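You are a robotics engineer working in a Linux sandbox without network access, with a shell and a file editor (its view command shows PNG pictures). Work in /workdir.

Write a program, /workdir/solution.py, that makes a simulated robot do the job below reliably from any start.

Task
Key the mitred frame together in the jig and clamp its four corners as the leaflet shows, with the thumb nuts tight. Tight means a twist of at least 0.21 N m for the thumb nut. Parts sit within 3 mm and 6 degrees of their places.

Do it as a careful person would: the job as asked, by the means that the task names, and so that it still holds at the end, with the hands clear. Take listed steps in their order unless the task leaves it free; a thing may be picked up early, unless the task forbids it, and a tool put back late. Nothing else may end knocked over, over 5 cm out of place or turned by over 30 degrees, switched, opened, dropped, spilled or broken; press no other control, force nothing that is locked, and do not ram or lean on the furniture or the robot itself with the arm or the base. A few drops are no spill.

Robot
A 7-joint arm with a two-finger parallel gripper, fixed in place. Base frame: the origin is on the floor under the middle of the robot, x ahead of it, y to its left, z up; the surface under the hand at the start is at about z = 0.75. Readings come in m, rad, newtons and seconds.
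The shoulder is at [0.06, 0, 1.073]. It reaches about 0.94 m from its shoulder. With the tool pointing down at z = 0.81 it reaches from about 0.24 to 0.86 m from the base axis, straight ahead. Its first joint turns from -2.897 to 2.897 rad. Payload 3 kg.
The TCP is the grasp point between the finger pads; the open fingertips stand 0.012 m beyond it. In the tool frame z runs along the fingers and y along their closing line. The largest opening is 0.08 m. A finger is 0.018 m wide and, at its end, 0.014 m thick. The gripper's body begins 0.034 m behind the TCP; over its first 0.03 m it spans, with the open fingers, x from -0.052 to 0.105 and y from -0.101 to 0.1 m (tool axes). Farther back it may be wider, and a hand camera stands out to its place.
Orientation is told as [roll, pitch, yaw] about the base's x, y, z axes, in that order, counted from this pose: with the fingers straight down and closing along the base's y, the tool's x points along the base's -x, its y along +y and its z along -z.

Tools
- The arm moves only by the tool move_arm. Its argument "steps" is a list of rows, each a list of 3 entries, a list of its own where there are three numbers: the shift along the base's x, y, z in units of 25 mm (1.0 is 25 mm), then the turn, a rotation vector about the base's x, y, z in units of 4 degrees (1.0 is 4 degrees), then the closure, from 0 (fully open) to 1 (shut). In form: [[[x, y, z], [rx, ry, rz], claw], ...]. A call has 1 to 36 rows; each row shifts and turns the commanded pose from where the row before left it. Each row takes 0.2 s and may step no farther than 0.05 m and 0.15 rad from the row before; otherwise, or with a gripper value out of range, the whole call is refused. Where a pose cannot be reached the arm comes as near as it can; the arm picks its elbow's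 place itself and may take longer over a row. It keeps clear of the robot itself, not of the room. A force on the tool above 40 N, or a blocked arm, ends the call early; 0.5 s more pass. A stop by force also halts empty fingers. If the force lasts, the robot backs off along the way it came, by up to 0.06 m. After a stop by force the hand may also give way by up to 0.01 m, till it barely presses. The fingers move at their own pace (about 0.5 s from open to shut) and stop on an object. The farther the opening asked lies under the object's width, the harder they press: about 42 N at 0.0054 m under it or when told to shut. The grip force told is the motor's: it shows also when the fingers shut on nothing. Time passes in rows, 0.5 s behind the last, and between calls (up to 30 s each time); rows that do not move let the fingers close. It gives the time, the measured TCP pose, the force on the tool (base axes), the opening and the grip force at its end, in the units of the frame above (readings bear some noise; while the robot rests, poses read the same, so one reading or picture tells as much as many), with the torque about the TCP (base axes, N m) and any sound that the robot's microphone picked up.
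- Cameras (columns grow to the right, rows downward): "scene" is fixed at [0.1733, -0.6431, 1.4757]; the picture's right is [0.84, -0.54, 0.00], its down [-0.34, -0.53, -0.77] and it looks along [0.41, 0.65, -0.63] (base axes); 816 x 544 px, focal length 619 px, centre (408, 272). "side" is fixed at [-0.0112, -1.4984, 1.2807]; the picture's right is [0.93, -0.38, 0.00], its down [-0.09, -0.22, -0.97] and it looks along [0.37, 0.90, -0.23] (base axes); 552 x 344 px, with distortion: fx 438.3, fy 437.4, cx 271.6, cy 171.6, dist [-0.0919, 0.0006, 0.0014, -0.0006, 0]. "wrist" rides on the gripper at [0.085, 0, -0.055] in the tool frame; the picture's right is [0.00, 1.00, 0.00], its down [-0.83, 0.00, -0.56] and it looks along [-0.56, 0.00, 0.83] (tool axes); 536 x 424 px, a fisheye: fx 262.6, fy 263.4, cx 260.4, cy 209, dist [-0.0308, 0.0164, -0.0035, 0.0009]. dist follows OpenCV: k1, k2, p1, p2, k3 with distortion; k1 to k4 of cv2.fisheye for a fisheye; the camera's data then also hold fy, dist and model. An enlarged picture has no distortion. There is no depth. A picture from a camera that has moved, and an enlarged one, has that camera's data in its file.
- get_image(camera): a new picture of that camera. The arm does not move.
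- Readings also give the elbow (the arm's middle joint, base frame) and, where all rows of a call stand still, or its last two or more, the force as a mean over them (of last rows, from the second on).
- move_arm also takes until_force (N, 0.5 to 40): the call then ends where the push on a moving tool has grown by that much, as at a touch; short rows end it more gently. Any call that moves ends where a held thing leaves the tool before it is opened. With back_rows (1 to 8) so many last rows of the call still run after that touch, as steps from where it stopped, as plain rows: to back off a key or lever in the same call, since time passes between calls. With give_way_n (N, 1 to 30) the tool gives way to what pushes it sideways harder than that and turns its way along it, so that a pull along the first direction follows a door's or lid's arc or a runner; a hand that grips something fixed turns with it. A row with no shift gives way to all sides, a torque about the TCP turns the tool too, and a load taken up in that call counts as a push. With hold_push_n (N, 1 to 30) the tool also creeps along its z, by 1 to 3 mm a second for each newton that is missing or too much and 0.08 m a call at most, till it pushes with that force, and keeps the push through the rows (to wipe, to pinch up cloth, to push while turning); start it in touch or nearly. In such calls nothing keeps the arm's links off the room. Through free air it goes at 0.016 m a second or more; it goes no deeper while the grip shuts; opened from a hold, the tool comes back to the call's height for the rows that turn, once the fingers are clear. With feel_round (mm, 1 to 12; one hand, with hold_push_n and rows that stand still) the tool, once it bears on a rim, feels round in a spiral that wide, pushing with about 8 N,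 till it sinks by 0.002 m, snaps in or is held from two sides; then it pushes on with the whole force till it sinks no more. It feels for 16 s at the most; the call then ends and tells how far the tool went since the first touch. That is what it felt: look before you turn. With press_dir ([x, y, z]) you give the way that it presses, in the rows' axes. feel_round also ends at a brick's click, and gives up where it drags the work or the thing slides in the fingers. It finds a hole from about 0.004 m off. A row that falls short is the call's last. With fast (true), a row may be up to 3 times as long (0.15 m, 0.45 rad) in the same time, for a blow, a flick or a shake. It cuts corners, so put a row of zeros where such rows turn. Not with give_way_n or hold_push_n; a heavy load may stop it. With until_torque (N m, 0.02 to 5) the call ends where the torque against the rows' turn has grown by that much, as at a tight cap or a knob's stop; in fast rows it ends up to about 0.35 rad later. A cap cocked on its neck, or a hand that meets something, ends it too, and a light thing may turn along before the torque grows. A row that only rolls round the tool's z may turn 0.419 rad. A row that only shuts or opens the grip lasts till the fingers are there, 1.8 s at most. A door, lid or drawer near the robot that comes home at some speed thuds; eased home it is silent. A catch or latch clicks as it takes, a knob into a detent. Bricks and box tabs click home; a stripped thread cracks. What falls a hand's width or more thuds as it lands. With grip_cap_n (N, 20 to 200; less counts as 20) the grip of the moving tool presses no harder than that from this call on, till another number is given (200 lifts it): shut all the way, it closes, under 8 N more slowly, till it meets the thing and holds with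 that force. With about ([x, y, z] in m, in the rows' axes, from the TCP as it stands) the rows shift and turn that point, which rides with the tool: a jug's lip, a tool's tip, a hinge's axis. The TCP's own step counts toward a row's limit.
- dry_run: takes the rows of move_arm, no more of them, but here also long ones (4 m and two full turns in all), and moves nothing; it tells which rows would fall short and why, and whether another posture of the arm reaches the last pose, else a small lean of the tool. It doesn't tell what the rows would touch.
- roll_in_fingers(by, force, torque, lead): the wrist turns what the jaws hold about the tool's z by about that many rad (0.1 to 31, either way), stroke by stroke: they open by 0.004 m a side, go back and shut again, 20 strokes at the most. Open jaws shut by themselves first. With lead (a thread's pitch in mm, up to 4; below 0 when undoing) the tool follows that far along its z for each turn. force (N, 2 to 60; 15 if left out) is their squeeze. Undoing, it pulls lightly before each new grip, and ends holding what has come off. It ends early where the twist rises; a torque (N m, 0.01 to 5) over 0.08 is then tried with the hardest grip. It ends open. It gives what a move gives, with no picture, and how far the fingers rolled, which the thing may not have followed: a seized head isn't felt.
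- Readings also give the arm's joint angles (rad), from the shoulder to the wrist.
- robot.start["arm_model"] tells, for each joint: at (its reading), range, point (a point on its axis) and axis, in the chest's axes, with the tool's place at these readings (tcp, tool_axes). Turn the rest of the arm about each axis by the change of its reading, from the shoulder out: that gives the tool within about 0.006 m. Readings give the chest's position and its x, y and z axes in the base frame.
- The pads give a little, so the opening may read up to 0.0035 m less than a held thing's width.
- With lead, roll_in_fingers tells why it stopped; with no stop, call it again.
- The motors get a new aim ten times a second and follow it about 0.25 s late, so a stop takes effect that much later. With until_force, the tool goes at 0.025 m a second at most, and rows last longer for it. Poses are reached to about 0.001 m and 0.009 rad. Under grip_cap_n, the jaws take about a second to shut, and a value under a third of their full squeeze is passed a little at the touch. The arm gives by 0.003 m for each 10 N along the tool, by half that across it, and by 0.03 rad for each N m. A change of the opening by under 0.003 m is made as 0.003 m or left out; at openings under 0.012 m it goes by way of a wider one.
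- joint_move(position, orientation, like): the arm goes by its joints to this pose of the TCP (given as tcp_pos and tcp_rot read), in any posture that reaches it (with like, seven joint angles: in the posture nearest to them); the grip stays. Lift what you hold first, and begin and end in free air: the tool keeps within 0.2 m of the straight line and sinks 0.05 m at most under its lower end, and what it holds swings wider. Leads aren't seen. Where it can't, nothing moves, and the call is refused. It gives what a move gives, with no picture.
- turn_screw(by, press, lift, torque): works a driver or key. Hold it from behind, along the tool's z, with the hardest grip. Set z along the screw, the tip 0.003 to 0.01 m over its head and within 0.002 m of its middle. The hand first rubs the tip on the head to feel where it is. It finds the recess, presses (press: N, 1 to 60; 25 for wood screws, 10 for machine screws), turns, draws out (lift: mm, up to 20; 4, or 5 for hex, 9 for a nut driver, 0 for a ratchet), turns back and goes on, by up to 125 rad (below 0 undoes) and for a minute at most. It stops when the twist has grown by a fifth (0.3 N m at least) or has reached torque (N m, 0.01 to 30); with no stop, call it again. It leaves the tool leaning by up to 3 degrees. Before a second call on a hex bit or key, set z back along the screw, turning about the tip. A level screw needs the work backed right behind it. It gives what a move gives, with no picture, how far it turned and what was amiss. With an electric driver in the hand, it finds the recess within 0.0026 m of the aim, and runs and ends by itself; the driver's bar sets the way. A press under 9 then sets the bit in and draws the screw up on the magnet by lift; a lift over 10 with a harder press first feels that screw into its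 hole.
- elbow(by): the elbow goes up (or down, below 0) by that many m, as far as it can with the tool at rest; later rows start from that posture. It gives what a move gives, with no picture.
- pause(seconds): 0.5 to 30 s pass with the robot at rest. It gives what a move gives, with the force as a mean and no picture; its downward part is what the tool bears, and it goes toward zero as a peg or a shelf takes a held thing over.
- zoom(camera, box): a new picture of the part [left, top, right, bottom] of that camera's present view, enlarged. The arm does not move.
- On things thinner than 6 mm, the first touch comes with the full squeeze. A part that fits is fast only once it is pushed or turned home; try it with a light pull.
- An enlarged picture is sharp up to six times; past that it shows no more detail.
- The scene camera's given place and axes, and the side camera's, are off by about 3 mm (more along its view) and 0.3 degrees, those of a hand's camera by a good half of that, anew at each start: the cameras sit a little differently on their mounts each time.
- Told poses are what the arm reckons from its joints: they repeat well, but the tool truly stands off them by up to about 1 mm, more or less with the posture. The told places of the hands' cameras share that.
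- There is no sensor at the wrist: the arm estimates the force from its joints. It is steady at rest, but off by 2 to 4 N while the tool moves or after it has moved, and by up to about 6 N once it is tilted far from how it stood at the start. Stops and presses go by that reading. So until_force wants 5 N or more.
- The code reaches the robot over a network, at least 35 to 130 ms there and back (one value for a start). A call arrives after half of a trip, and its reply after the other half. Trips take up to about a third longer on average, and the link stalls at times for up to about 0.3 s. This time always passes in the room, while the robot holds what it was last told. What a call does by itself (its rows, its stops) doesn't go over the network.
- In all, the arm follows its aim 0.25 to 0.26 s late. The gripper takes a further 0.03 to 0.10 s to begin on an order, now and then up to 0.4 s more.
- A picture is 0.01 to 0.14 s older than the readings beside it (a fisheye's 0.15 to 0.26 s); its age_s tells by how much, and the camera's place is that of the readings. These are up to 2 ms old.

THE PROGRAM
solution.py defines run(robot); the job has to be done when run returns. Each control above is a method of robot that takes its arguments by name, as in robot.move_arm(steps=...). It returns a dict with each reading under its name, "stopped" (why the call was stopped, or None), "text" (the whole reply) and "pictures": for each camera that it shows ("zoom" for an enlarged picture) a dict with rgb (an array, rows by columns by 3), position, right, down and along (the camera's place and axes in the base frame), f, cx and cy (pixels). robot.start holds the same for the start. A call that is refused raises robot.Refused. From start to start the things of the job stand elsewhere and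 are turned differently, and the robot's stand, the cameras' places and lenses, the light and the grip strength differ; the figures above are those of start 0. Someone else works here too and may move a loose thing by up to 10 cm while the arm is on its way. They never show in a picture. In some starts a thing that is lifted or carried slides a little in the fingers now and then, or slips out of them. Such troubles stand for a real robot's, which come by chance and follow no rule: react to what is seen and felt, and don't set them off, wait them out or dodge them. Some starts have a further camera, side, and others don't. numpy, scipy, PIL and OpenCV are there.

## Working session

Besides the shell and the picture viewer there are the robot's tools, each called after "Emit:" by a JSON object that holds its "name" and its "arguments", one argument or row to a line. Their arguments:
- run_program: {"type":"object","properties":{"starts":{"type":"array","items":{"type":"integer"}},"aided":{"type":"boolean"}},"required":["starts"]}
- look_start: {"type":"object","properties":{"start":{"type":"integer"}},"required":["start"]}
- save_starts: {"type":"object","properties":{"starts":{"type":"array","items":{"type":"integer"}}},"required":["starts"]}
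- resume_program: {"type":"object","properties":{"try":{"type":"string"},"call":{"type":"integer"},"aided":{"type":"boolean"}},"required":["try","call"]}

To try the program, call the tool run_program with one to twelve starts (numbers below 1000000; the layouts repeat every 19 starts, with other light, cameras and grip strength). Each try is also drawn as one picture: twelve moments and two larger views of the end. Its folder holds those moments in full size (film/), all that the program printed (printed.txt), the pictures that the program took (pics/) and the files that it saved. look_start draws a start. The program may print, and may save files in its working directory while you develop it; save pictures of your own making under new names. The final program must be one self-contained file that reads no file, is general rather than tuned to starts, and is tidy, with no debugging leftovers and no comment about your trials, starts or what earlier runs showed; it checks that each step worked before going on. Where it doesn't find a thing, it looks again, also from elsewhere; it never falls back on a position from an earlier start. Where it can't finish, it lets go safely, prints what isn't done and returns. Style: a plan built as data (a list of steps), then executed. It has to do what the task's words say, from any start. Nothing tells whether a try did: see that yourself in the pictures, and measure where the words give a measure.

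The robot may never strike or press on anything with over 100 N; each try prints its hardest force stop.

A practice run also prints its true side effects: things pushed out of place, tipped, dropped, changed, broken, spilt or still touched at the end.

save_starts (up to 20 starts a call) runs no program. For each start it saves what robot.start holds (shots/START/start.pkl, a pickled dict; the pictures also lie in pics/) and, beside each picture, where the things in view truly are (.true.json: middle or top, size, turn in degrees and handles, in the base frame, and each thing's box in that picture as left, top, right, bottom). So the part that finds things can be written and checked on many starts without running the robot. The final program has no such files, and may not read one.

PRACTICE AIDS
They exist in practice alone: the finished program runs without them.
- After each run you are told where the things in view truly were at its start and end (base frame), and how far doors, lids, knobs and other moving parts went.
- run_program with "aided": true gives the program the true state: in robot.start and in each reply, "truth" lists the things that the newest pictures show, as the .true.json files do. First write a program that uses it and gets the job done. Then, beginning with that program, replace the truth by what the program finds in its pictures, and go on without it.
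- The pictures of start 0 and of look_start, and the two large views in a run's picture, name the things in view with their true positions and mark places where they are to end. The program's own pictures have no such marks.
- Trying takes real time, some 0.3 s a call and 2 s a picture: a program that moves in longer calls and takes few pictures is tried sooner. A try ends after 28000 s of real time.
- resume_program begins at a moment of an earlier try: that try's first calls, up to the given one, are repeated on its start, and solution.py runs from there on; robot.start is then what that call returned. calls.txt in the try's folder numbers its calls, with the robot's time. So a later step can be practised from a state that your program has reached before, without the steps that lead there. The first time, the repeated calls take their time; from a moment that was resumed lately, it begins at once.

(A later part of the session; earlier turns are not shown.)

Emit:
{"name": "run_program", "arguments": {
  "starts": [2,4,5,9,17,18],
  "aided": true
}}

```text
start 2: the program ran to its end; ended at 77 s after 47 calls; force stops 0; side effects: none; picture: runs/007_start2/film.png
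truly, at the start (base frame, m): long mitred moulding middle [0.7, 0.322, 0.759], turned 174.0 degrees; short mitred moulding middle [0.679, 0.472, 0.759], turned 1.0 degrees; long mitred moulding middle [0.646, 0.39, 0.759], turned 0.0 degrees; short mitred moulding middle [0.489, 0.547, 0.759], turned 43.0 degrees; butterfly key middle [0.839, 0.175, 0.764], turned 146.0 degrees; corner hold-down middle [0.616, -0.434, 0.765], turned -113.0 degrees; butterfly key middle [0.616, -0.333, 0.764], turned 65.0 degrees; corner hold-down middle [0.457, 0.054, 0.765], turned -118.0 degrees; butterfly key middle [0.847, -0.014, 0.764], turned 33.0 degrees; corner hold-down middle [0.47, -0.172, 0.765], turned 142.0 degrees; butterfly key middle [0.504, -0.293, 0.764], turned 2.0 degrees; corner hold-down middle [0.9, -0.197, 0.765], turned -91.0 degrees; thumb nut middle [0.763, -0.168, 0.759], turned -151.0 degrees; thumb nut middle [0.716, -0.248, 0.759], turned 83.0 degrees; thumb nut middle [0.888, -0.279, 0.759], turned -75.0 degrees; thumb nut middle [0.391, -0.255, 0.759], turned 24.0 degrees
truly, at the end (base frame, m): long mitred moulding middle [0.7, 0.322, 0.759], turned 174.0 degrees; short mitred moulding middle [0.679, 0.472, 0.759], turned 1.0 degrees; long mitred moulding middle [0.646, 0.39, 0.759], turned 0.0 degrees; short mitred moulding middle [0.489, 0.547, 0.759], turned 43.0 degrees; butterfly key middle [0.839, 0.175, 0.764], turned 146.0 degrees; corner hold-down middle [0.616, -0.434, 0.765], turned -113.0 degrees; butterfly key middle [0.616, -0.333, 0.764], turned 65.0 degrees; corner hold-down middle [0.457, 0.054, 0.765], turned -118.0 degrees; butterfly key middle [0.847, -0.014, 0.764], turned 33.0 degrees; corner hold-down middle [0.47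, -0.172, 0.765], turned 142.0 degrees; butterfly key middle [0.504, -0.293, 0.764], turned 2.0 degrees; corner hold-down middle [0.9, -0.197, 0.765], turned -91.0 degrees; thumb nut middle [0.763, -0.168, 0.759], turned -151.0 degrees; thumb nut middle [0.716, -0.248, 0.759], turned 83.0 degrees; thumb nut middle [0.888, -0.279, 0.759], turned -75.0 degrees; thumb nut middle [0.391, -0.255, 0.759], turned 24.0 degrees
jig [0.666 0.1   0.768]
jm 0.8 s [-0.5 -0.3 -0. ] [-2. -5. -0.] None
jm 0.8 s [ 0.  -0.4  0.1] [ 2.3  2.8 -3. ] None
jm 0.7 s [ 0.1 -0.5 -0. ] [ 0.2  5.  -0. ] None

start 4: the program ran to its end; ended at 80 s after 47 calls; force stops 0; side effects: none; picture: runs/007_start4/film.png
truly, at the start (base frame, m): long mitred moulding middle [0.537, 0.259, 0.759], turned 180.0 degrees; short mitred moulding middle [0.665, 0.41, 0.759], turned 0.0 degrees; long mitred moulding middle [0.603, 0.345, 0.759], turned 5.0 degrees; short mitred moulding middle [0.61, 0.549, 0.759], turned 67.0 degrees; butterfly key middle [0.652, -0.307, 0.764], turned -126.0 degrees; corner hold-down middle [0.763, -0.44, 0.765], turned -24.0 degrees; butterfly key middle [0.626, -0.379, 0.764], turned -13.0 degrees; corner hold-down middle [0.556, -0.235, 0.765], turned -134.0 degrees; butterfly key middle [0.87, -0.234, 0.764], turned 7.0 degrees; corner hold-down middle [0.433, 0.031, 0.765], turned 87.0 degrees; butterfly key middle [0.785, -0.248, 0.764], turned 164.0 degrees; corner hold-down middle [0.329, -0.212, 0.765], turned 38.0 degrees; thumb nut middle [0.466, -0.145, 0.759], turned -37.0 degrees; thumb nut middle [0.685, -0.19, 0.759], turned 86.0 degrees; thumb nut middle [0.563, -0.319, 0.759], turned 175.0 degrees; thumb nut middle [0.447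, -0.248, 0.759], turned -173.0 degrees
truly, at the end (base frame, m): long mitred moulding middle [0.537, 0.259, 0.759], turned 180.0 degrees; short mitred moulding middle [0.665, 0.41, 0.759], turned 0.0 degrees; long mitred moulding middle [0.603, 0.345, 0.759], turned 5.0 degrees; short mitred moulding middle [0.61, 0.549, 0.759], turned 67.0 degrees; butterfly key middle [0.652, -0.307, 0.764], turned -126.0 degrees; corner hold-down middle [0.763, -0.44, 0.765], turned -24.0 degrees; butterfly key middle [0.626, -0.379, 0.764], turned -13.0 degrees; corner hold-down middle [0.556, -0.235, 0.765], turned -134.0 degrees; butterfly key middle [0.87, -0.234, 0.764], turned 7.0 degrees; corner hold-down middle [0.433, 0.031, 0.765], turned 87.0 degrees; butterfly key middle [0.785, -0.248, 0.764], turned 164.0 degrees; corner hold-down middle [0.329, -0.212, 0.765], turned 38.0 degrees; thumb nut middle [0.466, -0.145, 0.759], turned -37.0 degrees; thumb nut middle [0.685, -0.19, 0.759], turned 86.0 degrees; thumb nut middle [0.563, -0.319, 0.759], turned 175.0 degrees; thumb nut middle [0.447, -0.248, 0.759], turned -173.0 degrees
jig [0.672 0.049 0.768]
jm 0.9 s [ 0.2 -0.  -0.3] [ 0. -3.  3.] None
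jm 0.8 s [ 0.  -0.  -0.3] [-1.3 -2.5 -2. ] None
jm 0.9 s [ 0.  -0.1  0. ] [-1.3 -3.3 -0. ] None

start 5: the program ran to its end; ended at 79 s after 47 calls; force stops 0; side effects: none; picture: runs/007_start5/film.png
truly, at the start (base frame, m): long mitred moulding middle [0.582, 0.221, 0.759], turned -2.0 degrees; short mitred moulding middle [0.698, 0.398, 0.759], turned -6.0 degrees; long mitred moulding middle [0.636, 0.285, 0.759], turned 2.0 degrees; short mitred moulding middle [0.699, 0.535, 0.759], turned 148.0 degrees; butterfly key middle [0.74, -0.223, 0.764], turned -146.0 degrees; corner hold-down middle [0.454, -0.339, 0.765], turned -164.0 degrees; butterfly key middle [0.697, -0.407, 0.764], turned 122.0 degrees; corner hold-down middle [0.48, -0.241, 0.765], turned -2.0 degrees; butterfly key middle [0.587, -0.233, 0.764], turned 132.0 degrees; corner hold-down middle [0.679, -0.353, 0.765], turned -1.0 degrees; butterfly key middle [0.524, -0.293, 0.764], turned 9.0 degrees; corner hold-down middle [0.865, -0.285, 0.765], turned -68.0 degrees; thumb nut middle [0.637, -0.241, 0.759], turned -63.0 degrees; thumb nut middle [0.465, -0.021, 0.759], turned 132.0 degrees; thumb nut middle [0.751, -0.398, 0.759], turned -137.0 degrees; thumb nut middle [0.629, -0.408, 0.759], turned 175.0 degrees
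truly, at the end (base frame, m): long mitred moulding middle [0.582, 0.221, 0.759], turned -2.0 degrees; short mitred moulding middle [0.698, 0.398, 0.759], turned -6.0 degrees; long mitred moulding middle [0.636, 0.285, 0.759], turned 2.0 degrees; short mitred moulding middle [0.699, 0.535, 0.759], turned 148.0 degrees; butterfly key middle [0.74, -0.223, 0.764], turned -146.0 degrees; corner hold-down middle [0.454, -0.339, 0.765], turned -164.0 degrees; butterfly key middle [0.697, -0.407, 0.764], turned 122.0 degrees; corner hold-down middle [0.48, -0.241, 0.765], turned -2.0 degrees; butterfly key middle [0.587, -0.233, 0.764], turned 132.0 degrees; corner hold-down middle [0.679, -0.353, 0.765], turned -1.0 degrees; butterfly key middle [0.524, -0.293, 0.764], turned 9.0 degrees; corner hold-down middle [0.865, -0.285, 0.765], turned -68.0 degrees; thumb nut middle [0.637, -0.241, 0.759], turned -63.0 degrees; thumb nut middle [0.465, -0.021, 0.759], turned 132.0 degrees; thumb nut middle [0.751, -0.398, 0.759], turned -137.0 degrees; thumb nut middle [0.629, -0.408, 0.759], turned 175.0 degrees
jig [0.664 0.    0.768]
jm 0.8 s [ 0.3 -0.3  0.4] [ 2. -0. -2.] None
jm 0.8 s [ 0.1 -0.5  0.1] [ 1.3  2.5 -0. ] None
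jm 0.8 s [ 0.2 -0.6 -0.1] [0.5 2.8 2. ] None

start 9: the program ran to its end; ended at 78 s after 47 calls; force stops 0; side effects: none; picture: runs/007_start9/film.png
truly, at the start (base frame, m): long mitred moulding middle [0.58, 0.224, 0.759], turned -162.0 degrees; short mitred moulding middle [0.63, 0.541, 0.759], turned 149.0 degrees; long mitred moulding middle [0.512, 0.351, 0.759], turned -174.0 degrees; short mitred moulding middle [0.78, 0.354, 0.759], turned 154.0 degrees; butterfly key middle [0.829, -0.181, 0.764], turned 162.0 degrees; corner hold-down middle [0.606, -0.489, 0.765], turned -159.0 degrees; butterfly key middle [0.438, -0.209, 0.764], turned 73.0 degrees; corner hold-down middle [0.777, -0.469, 0.765], turned -4.0 degrees; butterfly key middle [0.805, -0.261, 0.764], turned 173.0 degrees; corner hold-down middle [0.415, -0.308, 0.765], turned 84.0 degrees; butterfly key middle [0.828, -0.222, 0.764], turned -1.0 degrees; corner hold-down middle [0.825, -0.382, 0.765], turned 127.0 degrees; thumb nut middle [0.544, -0.249, 0.759], turned -104.0 degrees; thumb nut middle [0.375, -0.101, 0.759], turned -140.0 degrees; thumb nut middle [0.602, -0.235, 0.759], turned 146.0 degrees; thumb nut middle [0.689, -0.359, 0.759], turned -3.0 degrees
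truly, at the end (base frame, m): long mitred moulding middle [0.58, 0.224, 0.759], turned -162.0 degrees; short mitred moulding middle [0.63, 0.541, 0.759], turned 149.0 degrees; long mitred moulding middle [0.512, 0.351, 0.759], turned -174.0 degrees; short mitred moulding middle [0.78, 0.354, 0.759], turned 154.0 degrees; butterfly key middle [0.829, -0.181, 0.764], turned 162.0 degrees; corner hold-down middle [0.606, -0.489, 0.765], turned -159.0 degrees; butterfly key middle [0.438, -0.209, 0.764], turned 73.0 degrees; corner hold-down middle [0.777, -0.469, 0.765], turned -4.0 degrees; butterfly key middle [0.805, -0.261, 0.764], turned 173.0 degrees; corner hold-down middle [0.415, -0.308, 0.765], turned 84.0 degrees; butterfly key middle [0.828, -0.222, 0.764], turned -1.0 degrees; corner hold-down middle [0.825, -0.382, 0.765], turned 127.0 degrees; thumb nut middle [0.544, -0.249, 0.759], turned -104.0 degrees; thumb nut middle [0.375, -0.101, 0.759], turned -140.0 degrees; thumb nut middle [0.602, -0.235, 0.759], turned 146.0 degrees; thumb nut middle [0.689, -0.359, 0.759], turned -3.0 degrees
jig [ 0.668 -0.     0.768]
jm 0.9 s [-0.3  0.3  0.5] [-2. -2. -0.] None
jm 0.8 s [-0.4  0.1  0.3] [-2.3 -2.8 -0. ] None
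jm 0.8 s [-0.2  0.5  0.1] [-3.3 -2.3 -3. ] None

start 17: the program ran to its end; ended at 77 s after 47 calls; force stops 0; side effects: none; picture: runs/007_start17/film.png
truly, at the start (base frame, m): long mitred moulding middle [0.602, 0.373, 0.759], turned 177.0 degrees; short mitred moulding middle [0.763, 0.531, 0.759], turned 16.0 degrees; long mitred moulding middle [0.662, 0.437, 0.759], turned 0.0 degrees; short mitred moulding middle [0.515, 0.535, 0.759], turned -29.0 degrees; butterfly key middle [0.731, -0.22, 0.764], turned -44.0 degrees; corner hold-down middle [0.472, -0.1, 0.765], turned -5.0 degrees; butterfly key middle [0.946, -0.12, 0.764], turned 90.0 degrees; corner hold-down middle [0.531, -0.288, 0.765], turned 82.0 degrees; butterfly key middle [0.61, -0.079, 0.764], turned -49.0 degrees; corner hold-down middle [0.722, -0.124, 0.765], turned -112.0 degrees; butterfly key middle [0.836, -0.135, 0.764], turned -170.0 degrees; corner hold-down middle [0.634, -0.18, 0.765], turned 79.0 degrees; thumb nut middle [0.352, -0.161, 0.759], turned -113.0 degrees; thumb nut middle [0.468, 0.08, 0.759], turned 92.0 degrees; thumb nut middle [0.444, -0.276, 0.759], turned 88.0 degrees; thumb nut middle [0.765, -0.052, 0.759], turned -6.0 degrees
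truly, at the end (base frame, m): long mitred moulding middle [0.602, 0.373, 0.759], turned 177.0 degrees; short mitred moulding middle [0.763, 0.531, 0.759], turned 16.0 degrees; long mitred moulding middle [0.662, 0.437, 0.759], turned 0.0 degrees; short mitred moulding middle [0.515, 0.535, 0.759], turned -29.0 degrees; butterfly key middle [0.731, -0.22, 0.764], turned -44.0 degrees; corner hold-down middle [0.472, -0.1, 0.765], turned -5.0 degrees; butterfly key middle [0.946, -0.12, 0.764], turned 90.0 degrees; corner hold-down middle [0.531, -0.288, 0.765], turned 82.0 degrees; butterfly key middle [0.61, -0.079, 0.764], turned -49.0 degrees; corner hold-down middle [0.722, -0.124, 0.765], turned -112.0 degrees; butterfly key middle [0.836, -0.135, 0.764], turned -170.0 degrees; corner hold-down middle [0.634, -0.18, 0.765], turned 79.0 degrees; thumb nut middle [0.352, -0.161, 0.759], turned -113.0 degrees; thumb nut middle [0.468, 0.08, 0.759], turned 92.0 degrees; thumb nut middle [0.444, -0.276, 0.759], turned 88.0 degrees; thumb nut middle [0.765, -0.052, 0.759], turned -6.0 degrees
jig [0.668 0.151 0.768]
jm 0.7 s [-0.7 -0.1  0.2] [ 0.  0. -2.] None
jm 0.8 s [ 0.1 -0.2 -0.2] [0. 0. 0.] None
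jm 0.8 s [-0.1 -0.2  0.4] [ 0.  0. -1.] None

start 18: the program ran to its end; ended at 80 s after 47 calls; force stops 0; side effects: none; picture: runs/007_start18/film.png
truly, at the start (base frame, m): long mitred moulding middle [0.706, 0.37, 0.759], turned 174.0 degrees; short mitred moulding middle [0.683, 0.523, 0.759], turned -4.0 degrees; long mitred moulding middle [0.676, 0.444, 0.759], turned 3.0 degrees; short mitred moulding middle [0.583, 0.673, 0.759], turned -70.0 degrees; butterfly key middle [0.443, -0.089, 0.764], turned 21.0 degrees; corner hold-down middle [0.424, 0.074, 0.765], turned 3.0 degrees; butterfly key middle [0.842, 0.044, 0.764], turned -60.0 degrees; corner hold-down middle [0.74, -0.265, 0.765], turned 74.0 degrees; butterfly key middle [0.667, -0.043, 0.764], turned 161.0 degrees; corner hold-down middle [0.93, -0.182, 0.765], turned 148.0 degrees; butterfly key middle [0.527, -0.06, 0.764], turned -145.0 degrees; corner hold-down middle [0.715, -0.141, 0.765], turned 113.0 degrees; thumb nut middle [0.647, -0.181, 0.759], turned -74.0 degrees; thumb nut middle [0.831, -0.062, 0.759], turned -8.0 degrees; thumb nut middle [0.796, -0.19, 0.759], turned 91.0 degrees; thumb nut middle [0.467, -0.159, 0.759], turned -92.0 degrees
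truly, at the end (base frame, m): long mitred moulding middle [0.706, 0.37, 0.759], turned 174.0 degrees; short mitred moulding middle [0.683, 0.523, 0.759], turned -4.0 degrees; long mitred moulding middle [0.676, 0.444, 0.759], turned 3.0 degrees; short mitred moulding middle [0.583, 0.673, 0.759], turned -70.0 degrees; butterfly key middle [0.443, -0.089, 0.764], turned 21.0 degrees; corner hold-down middle [0.424, 0.074, 0.765], turned 3.0 degrees; butterfly key middle [0.842, 0.044, 0.764], turned -60.0 degrees; corner hold-down middle [0.74, -0.265, 0.765], turned 74.0 degrees; butterfly key middle [0.667, -0.043, 0.764], turned 161.0 degrees; corner hold-down middle [0.93, -0.182, 0.765], turned 148.0 degrees; butterfly key middle [0.527, -0.06, 0.764], turned -145.0 degrees; corner hold-down middle [0.715, -0.141, 0.765], turned 113.0 degrees; thumb nut middle [0.647, -0.181, 0.759], turned -74.0 degrees; thumb nut middle [0.831, -0.062, 0.759], turned -8.0 degrees; thumb nut middle [0.796, -0.19, 0.759], turned 91.0 degrees; thumb nut middle [0.467, -0.159, 0.759], turned -92.0 degrees
jig [0.666 0.15  0.768]
jm 0.8 s [ 0.1 -0.6 -0.2] [ 3.  2. -0.] None
jm 0.8 s [ 0.5 -0.4 -0.2] [ 3.2  3.1 -1. ] None
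jm 0.8 s [-0.1  0.3 -0.2] [ 0.  0. -1.] None
```

```bash
ls /workdir/runs
```

```text
002_start0
004_start0
005_start0
006_start0
007_start17
007_start18
007_start2
007_start4
007_start5
007_start9
```

```bash
cd /workdir; ls src dev runs viz; wc -l src/*
```

```text
dev:
__pycache__
basic.py
build.py
common.py
m1.py
m2.py
m3.py
m4.py
mont.py
sol.py
tail_collect.py
v0.py
v1.py

runs:
002_start0
004_start0
005_start0
006_start0
007_start17
007_start18
007_start2
007_start4
007_start5
007_start9

src:
a_geom.py
b_parts.py
c_vision.py
d_arm.py

viz:
a.png
b.png
  183 src/a_geom.py
  118 src/b_parts.py
  281 src/c_vision.py
  132 src/d_arm.py
  714 total
```

```bash
cd /workdir; cat src/a_geom.py src/b_parts.py
```

```text
import itertools
from dataclasses import dataclass, field
from functools import cached_property

import cv2
import numpy as np
from scipy.spatial.transform import Rotation

MM = 1e-3
DEG = np.pi / 180
UP = np.array([0.0, 0.0, 1.0])


# --------------------------------------------------------------------------- poses

def turn(vector):
    """The rotation matrix of a rotation vector."""
    return cv2.Rodrigues(np.asarray(vector, float))[0]


def turn_between(a, b):
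    """The rotation vector, in base axes, that takes pose a to pose b."""
    return Rotation.from_matrix(b[:3, :3] @ a[:3, :3].T).as_rotvec()


def frame(place=(0, 0, 0), axes=None):
    pose = np.eye(4)
    pose[:3, 3] = place
    if axes is not None:
        pose[:3, :3] = axes
    return pose


def flat(x, y, z, yaw=0.0):
    return frame((x, y, z), turn((0, 0, yaw)))


def inverse(pose):
    return frame(-pose[:3, :3].T @ pose[:3, 3], pose[:3, :3].T)


def carry(pose, points):
    return np.asarray(points) @ pose[:3, :3].T + pose[:3, 3]


def shifted(pose, by):
    return frame(pose[:3, 3] + by, pose[:3, :3])


def raised(pose, by):
    return shifted(pose, UP * by)


def yaw_of(pose):
    return np.arctan2(pose[1, 0], pose[0, 0])


def wrap(angle, period=2 * np.pi):
    return (angle + period / 2) % period - period / 2


def unit(vectors):
    return vectors / np.linalg.norm(vectors, axis=-1, keepdims=True)


def grid(*axes):
    return np.stack(np.meshgrid(*axes, indexing="ij"), -1).reshape(-1, len(axes))


def span(half, step):
    count = int(round(half / step))
    return np.arange(-count, count + 1) * step


# --------------------------------------------------------------------------- shapes

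@dataclass
class Prism:
    """An upright prism over a polygon. A bore has edges but hides nothing."""
    outline: np.ndarray
    low: float
    high: float
    smooth: bool = False
    bore: bool = False

    def __post_init__(self):
        outline = np.asarray(self.outline, float)
        x, y = outline.T
        anticlockwise = x @ np.roll(y, -1) > y @ np.roll(x, -1)
        self.outline = outline if anticlockwise != self.bore else outline[::-1]
        self.sides = np.roll(self.outline, -1, 0) - self.outline

    def crossings(self, starts, ways):
        """Where each ray of the plane crosses each side (in units of its way), or NaN."""
        sx, sy = self.sides.T
        wx, wy = self.outline[:, 0] - starts[:, :1], self.outline[:, 1] - starts[:, 1:2]
        below = ways[:, :1] * sy - ways[:, 1:2] * sx + 1e-18
        along, on_side = (wx * sy - wy * sx) / below, (wx * ways[:, 1:2] - wy * ways[:, :1]) / below
        return np.where((on_side >= 0) & (on_side < 1) & (along > 0), along, np.nan)

    def holds(self, points):
        hits = self.crossings(points[:, :2], np.tile([0.8, 0.61], (len(points), 1)))
        return (np.isfinite(hits).sum(1) % 2 == 1) & (points[:, 2] > self.low) & (points[:, 2] < self.high)

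    def hides(self, points, eye):
        ways = eye - points
        ends = (np.array([self.low + 2e-5, self.high - 2e-5]) - points[:, 2:]) / (ways[:, 2:] + 1e-12)
        first, last = ends.min(1).clip(0, 1), ends.max(1).clip(0, 1)
        hits = self.crossings(points[:, :2] + ways[:, :2] * first[:, None], ways[:, :2] * (last - first)[:, None])
        return (last > first) & ((hits < 1).any(1) | (np.isfinite(hits).sum(1) % 2 == 1))

    def edges(self, step):
        """Rows of: point, direction, the normals of the two faces there, and whether it is a sharp edge."""
        normals = np.c_[unit(self.sides)[:, ::-1] * [1, -1], np.zeros(len(self.sides))]
        rows = []
        for i, (corner, side) in enumerate(zip(self.outline, self.sides)):
            count = max(1, int(np.linalg.norm(side) / step))
            for share in (np.arange(count) + 0.5) / count:
                for z, cap in ((self.low, -UP), (self.high, UP)):
                    rows.append([*(corner + side * share), z, *unit(side), 0, *normals[i], *cap, 1])
            count = 0 if self.bore else int((self.high - self.low) / step)
            for share in (np.arange(count) + 0.5) / max(count, 1):
                z = self.low + (self.high - self.low) * share
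                rows.append([*corner, z, *UP, *normals[i], *normals[i - 1], not self.smooth])
        return np.array(rows)


class Shape:
    """A rigid body made of prisms, with points strewn along its edges."""

    def __init__(self, prisms, step=2 * MM):
        self.solids = [prism for prism in prisms if not prism.bore]
        rows = []
        for prism in prisms:
            edges = prism.edges(step)
            beyond = edges[:, :3] + (edges[:, 9:12] - edges[:, 6:9]) * 0.1 * MM
            flush = self.holds(beyond) & (edges[:, 5] == 0)
            rows.append(edges[~flush])
        self.points, self.directions, self.face_a, self.face_b, sharp = np.split(np.vstack(rows), [3, 6, 9, 12], 1)
        self.sharp = sharp[:, 0] > 0
        self.corners = np.array([(*corner, z) for prism in self.solids
                                 for corner in prism.outline for z in (prism.low, prism.high)])
        self.extents = np.c_[self.corners.min(0), self.corners.max(0)]
        self.middle = self.extents.mean(1)
        self.radius = np.linalg.norm(self.corners - self.middle, axis=1).max()

    def holds(self, points):
        return np.any([prism.holds(points) for prism in self.solids], 0)

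    def hides(self, points, eye):
        """Which of the points it hides from the eye."""
        ways = unit(eye - points)
        near = np.linalg.norm(np.cross(self.middle - points, ways), axis=1) < self.radius
        if near.any():
            starts = points[near] + ways[near] * 0.5 * MM
            near[near] = np.any([prism.hides(starts, eye) for prism in self.solids], 0)
        return near

    def seen_from(self, eye):
        """The indices of the edge points that show from there, and which of them are on the outline."""
        to_eye = unit(eye - self.points)
        a, b = (to_eye * self.face_a).sum(1), (to_eye * self.face_b).sum(1)
        outline = (a > 0) != (b > 0)
        crease = (np.minimum(a, b) > 0.12) & self.sharp
        chosen = np.flatnonzero(outline | crease)
        chosen = chosen[~self.hides(self.points[chosen], eye)]
        return chosen, outline[chosen]


def box(x, y, z):
    return Prism([(x[0], y[0]), (x[1], y[0]), (x[1], y[1]), (x[0], y[1])], *z)


def ring(radius, at=(0, 0), count=24):
    angles = np.arange(count) * 2 * np.pi / count
    return at + np.c_[np.cos(angles), np.sin(angles)] * np.reshape(radius, (-1, 1))


def mirrored(half, axis):
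    """A closed outline from one half of it and that half's mirror image."""
    half = np.array(half, float)
    other = half[::-1] * np.where(np.arange(2) == axis, -1, 1)
    return np.vstack([half, other[abs(other[:, axis]) > 1e-9]])


# --------------------------------------------------------------------------- the things of the job

TABLE = 0.75
PLATE = 18 * MM                      # the jig's thickness
FENCE = 5 * MM                       # how high its pad and its corner fences stand
FRAME = np.array([90, 120]) * MM     # half the frame's outer size
WIDTH, THICK = 36 * MM, 18 * MM      # the moulding's section
STUD = np.array([105.6, 135.6]) * MM
STUD_TOP = 41 * MM
HOLD_DOWN_TOP = 30 * MM
CORNERS = [np.array(signs) for signs in ((1, 1), (1, -1), (-1, 1), (-1, -1))]


def moulding(half_length):
    """Lies along x with its long side towards -y; each mitre has half of a key's slot."""
    along, inward = np.array([-1, 1]) / 2 ** 0.5, np.array([-1, -1]) / 2 ** 0.5
    middle = np.array([half_length - WIDTH / 2, 0])
    slot = [middle + (along * a + inward * b) * MM for a, b in ((-4.55, 0), (-8.7, 12.4), (8.7, 12.4), (4.55, 0))]
    half = [(half_length, -WIDTH / 2), *slot, (half_length - WIDTH, WIDTH / 2)]
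    return Shape([Prism(mirrored(half, 0), 0, THICK)])


def butterfly_key():
    half = np.array([(0, 4), (12, 8), (12, -8), (0, -4)]) * MM
    return Shape([Prism(mirrored(half, 0), 0, 28.8 * MM)], step=MM)


def hold_down():
    """Its bore is at the origin and its notch opens towards +x."""
    layers = (((32.5, 20), (12.5, 0), 0, 7.3), ((41.6, 20), (21.6, 0), 7.3, 18), ((41.6, 20), (37, 15.4), 18, 30))
    prisms = [Prism(mirrored([(-22, 20), tip, notch], 1) * MM, low * MM, high * MM) for tip, notch, low, high in layers]
    return Shape(prisms + [Prism(ring(4.7 * MM), 0, HOLD_DOWN_TOP, bore=True)])


def thumb_nut():
    lobes = 14.7 * MM + 1.4 * MM * np.cos(np.arange(72) * np.pi / 6)
    return Shape([Prism(ring(lobes, count=72), 6.3 * MM, 19 * MM, smooth=True),
                  Prism(ring(10 * MM), 0, 6.3 * MM, smooth=True),
                  Prism(ring(4.4 * MM), 0, 19 * MM, bore=True)], step=1.5 * MM)


def jig_prisms():
    """The pad and the corner fences, on the plate's top."""
    fence = (FRAME + 0.5 * MM) + np.array([(0, 0), (0, -22.3), (5, -22.3), (5, 5), (-22.3, 5), (-22.3, 0)]) * MM
    x, y = FRAME - WIDTH - 0.5 * MM
    return [box((-x, x), (-y, y), (0, FENCE))] + [Prism(fence * signs, 0, FENCE) for signs in CORNERS]


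JIG = Shape(jig_prisms())
JIG_PLATE = Shape([box((-0.145, 0.145), (-0.175, 0.175), (-PLATE, 0))], step=8 * MM)
STUDS = Shape([Prism(ring(4.3 * MM, STUD * signs, 12), 0, STUD_TOP, smooth=True) for signs in CORNERS])
LEAFLET = Shape([box((0, 2 * MM), (-0.21, 0.21), (0, 0.3))], step=6 * MM)
LEAFLET_LEAN = frame(axes=turn((0, 30 * DEG, 0)))


@dataclass(eq=False)
class Kind:
    name: str
    count: int
    shape: Shape
    colour: str
    period: float       # turned by this much about its upright axis, it is the same
    closing: float      # the bearing, in its own axes, of the line along which it is gripped
    width: float        # its size along that line
    grip_at: tuple      # the TCP's place in its own axes
    slides: tuple       # other grips, as shifts along the tool's x


LONG = Kind("long moulding", 2, moulding(FRAME[1]), "orange", 360 * DEG, 90 * DEG, WIDTH,
            (0, 0, 19 * MM), (15, 0, 30, -15, 45, -30, -45))
SHORT = Kind("short moulding", 2, moulding(FRAME[0]), "orange", 360 * DEG, 90 * DEG, WIDTH,
             (0, 0, 19 * MM), (0, 15, -15, 30, -30))
KEY = Kind("butterfly key", 4, butterfly_key(), "dark", 180 * DEG, 0, 24 * MM, (0, 0, 31.5 * MM), (0,))
HOLD_DOWN = Kind("hold-down", 4, hold_down(), "red", 360 * DEG, 90 * DEG, 40 * MM,
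                 (4 * MM, 0, 27 * MM), (0, 8, -8))
NUT = Kind("thumb nut", 4, thumb_nut(), "dark", 60 * DEG, 90 * DEG, 28 * MM, (0, 0, 17 * MM), (0,))
KINDS = (LONG, SHORT, KEY, HOLD_DOWN, NUT)


@dataclass(eq=False)
class Part:
    kind: Kind
    pose: np.ndarray
    support: float = 0.0    # how much of its outline the last picture confirmed

    @property
    def body(self):
        return self.kind.shape, self.pose

    @property
    def middle(self):
        return carry(self.pose, self.kind.shape.middle)


# --------------------------------------------------------------------------- the hand

FINGERS_DOWN = np.diag([-1.0, 1.0, -1.0])
FULL_OPENING = 0.08
FINGERTIP = 12 * MM
MOUNT = frame((0.085, 0, -0.055), turn((0, -np.arctan2(0.085, 0.125), 0)) @ turn((0, 0, np.pi / 2)))
PALM = [((-24, 24), (-101, 101), (-62, -34)), ((-33, 33), (-104, 104), (-105, -62)),
        ((-53, -24), (-25, 25), (-100, -40)), ((73, 112), (-15, 15), (-88, -46)),
        ((33, 80), (-7, 7), (-110, -62)), ((-50, 50), (-95, 95), (-160, -105))]


def finger_boxes(opening):
    """The fingers' extents (x, y, z) in tool axes: first the two tips, then their two shanks."""
    return [np.array([(-wide, wide), sorted(side * (opening / MM / 2 + np.array(thick))), long]) * MM
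            for wide, thick, long in ((9, (0, 14), (-9, 12)), (10.5, (5, 26), (-36, -9))) for side in (1, -1)]


def hand_shape(opening):
    """What the hand hides from its own camera."""
    grown = np.array([-1, 1]) * 1.2 * MM
    fingers = [box(*(extents + grown)) for extents in finger_boxes(opening)]
    return Shape(fingers + [box((-0.021, 0.021), (-0.105, 0.105), (-0.06, -0.0355))], step=1)
```

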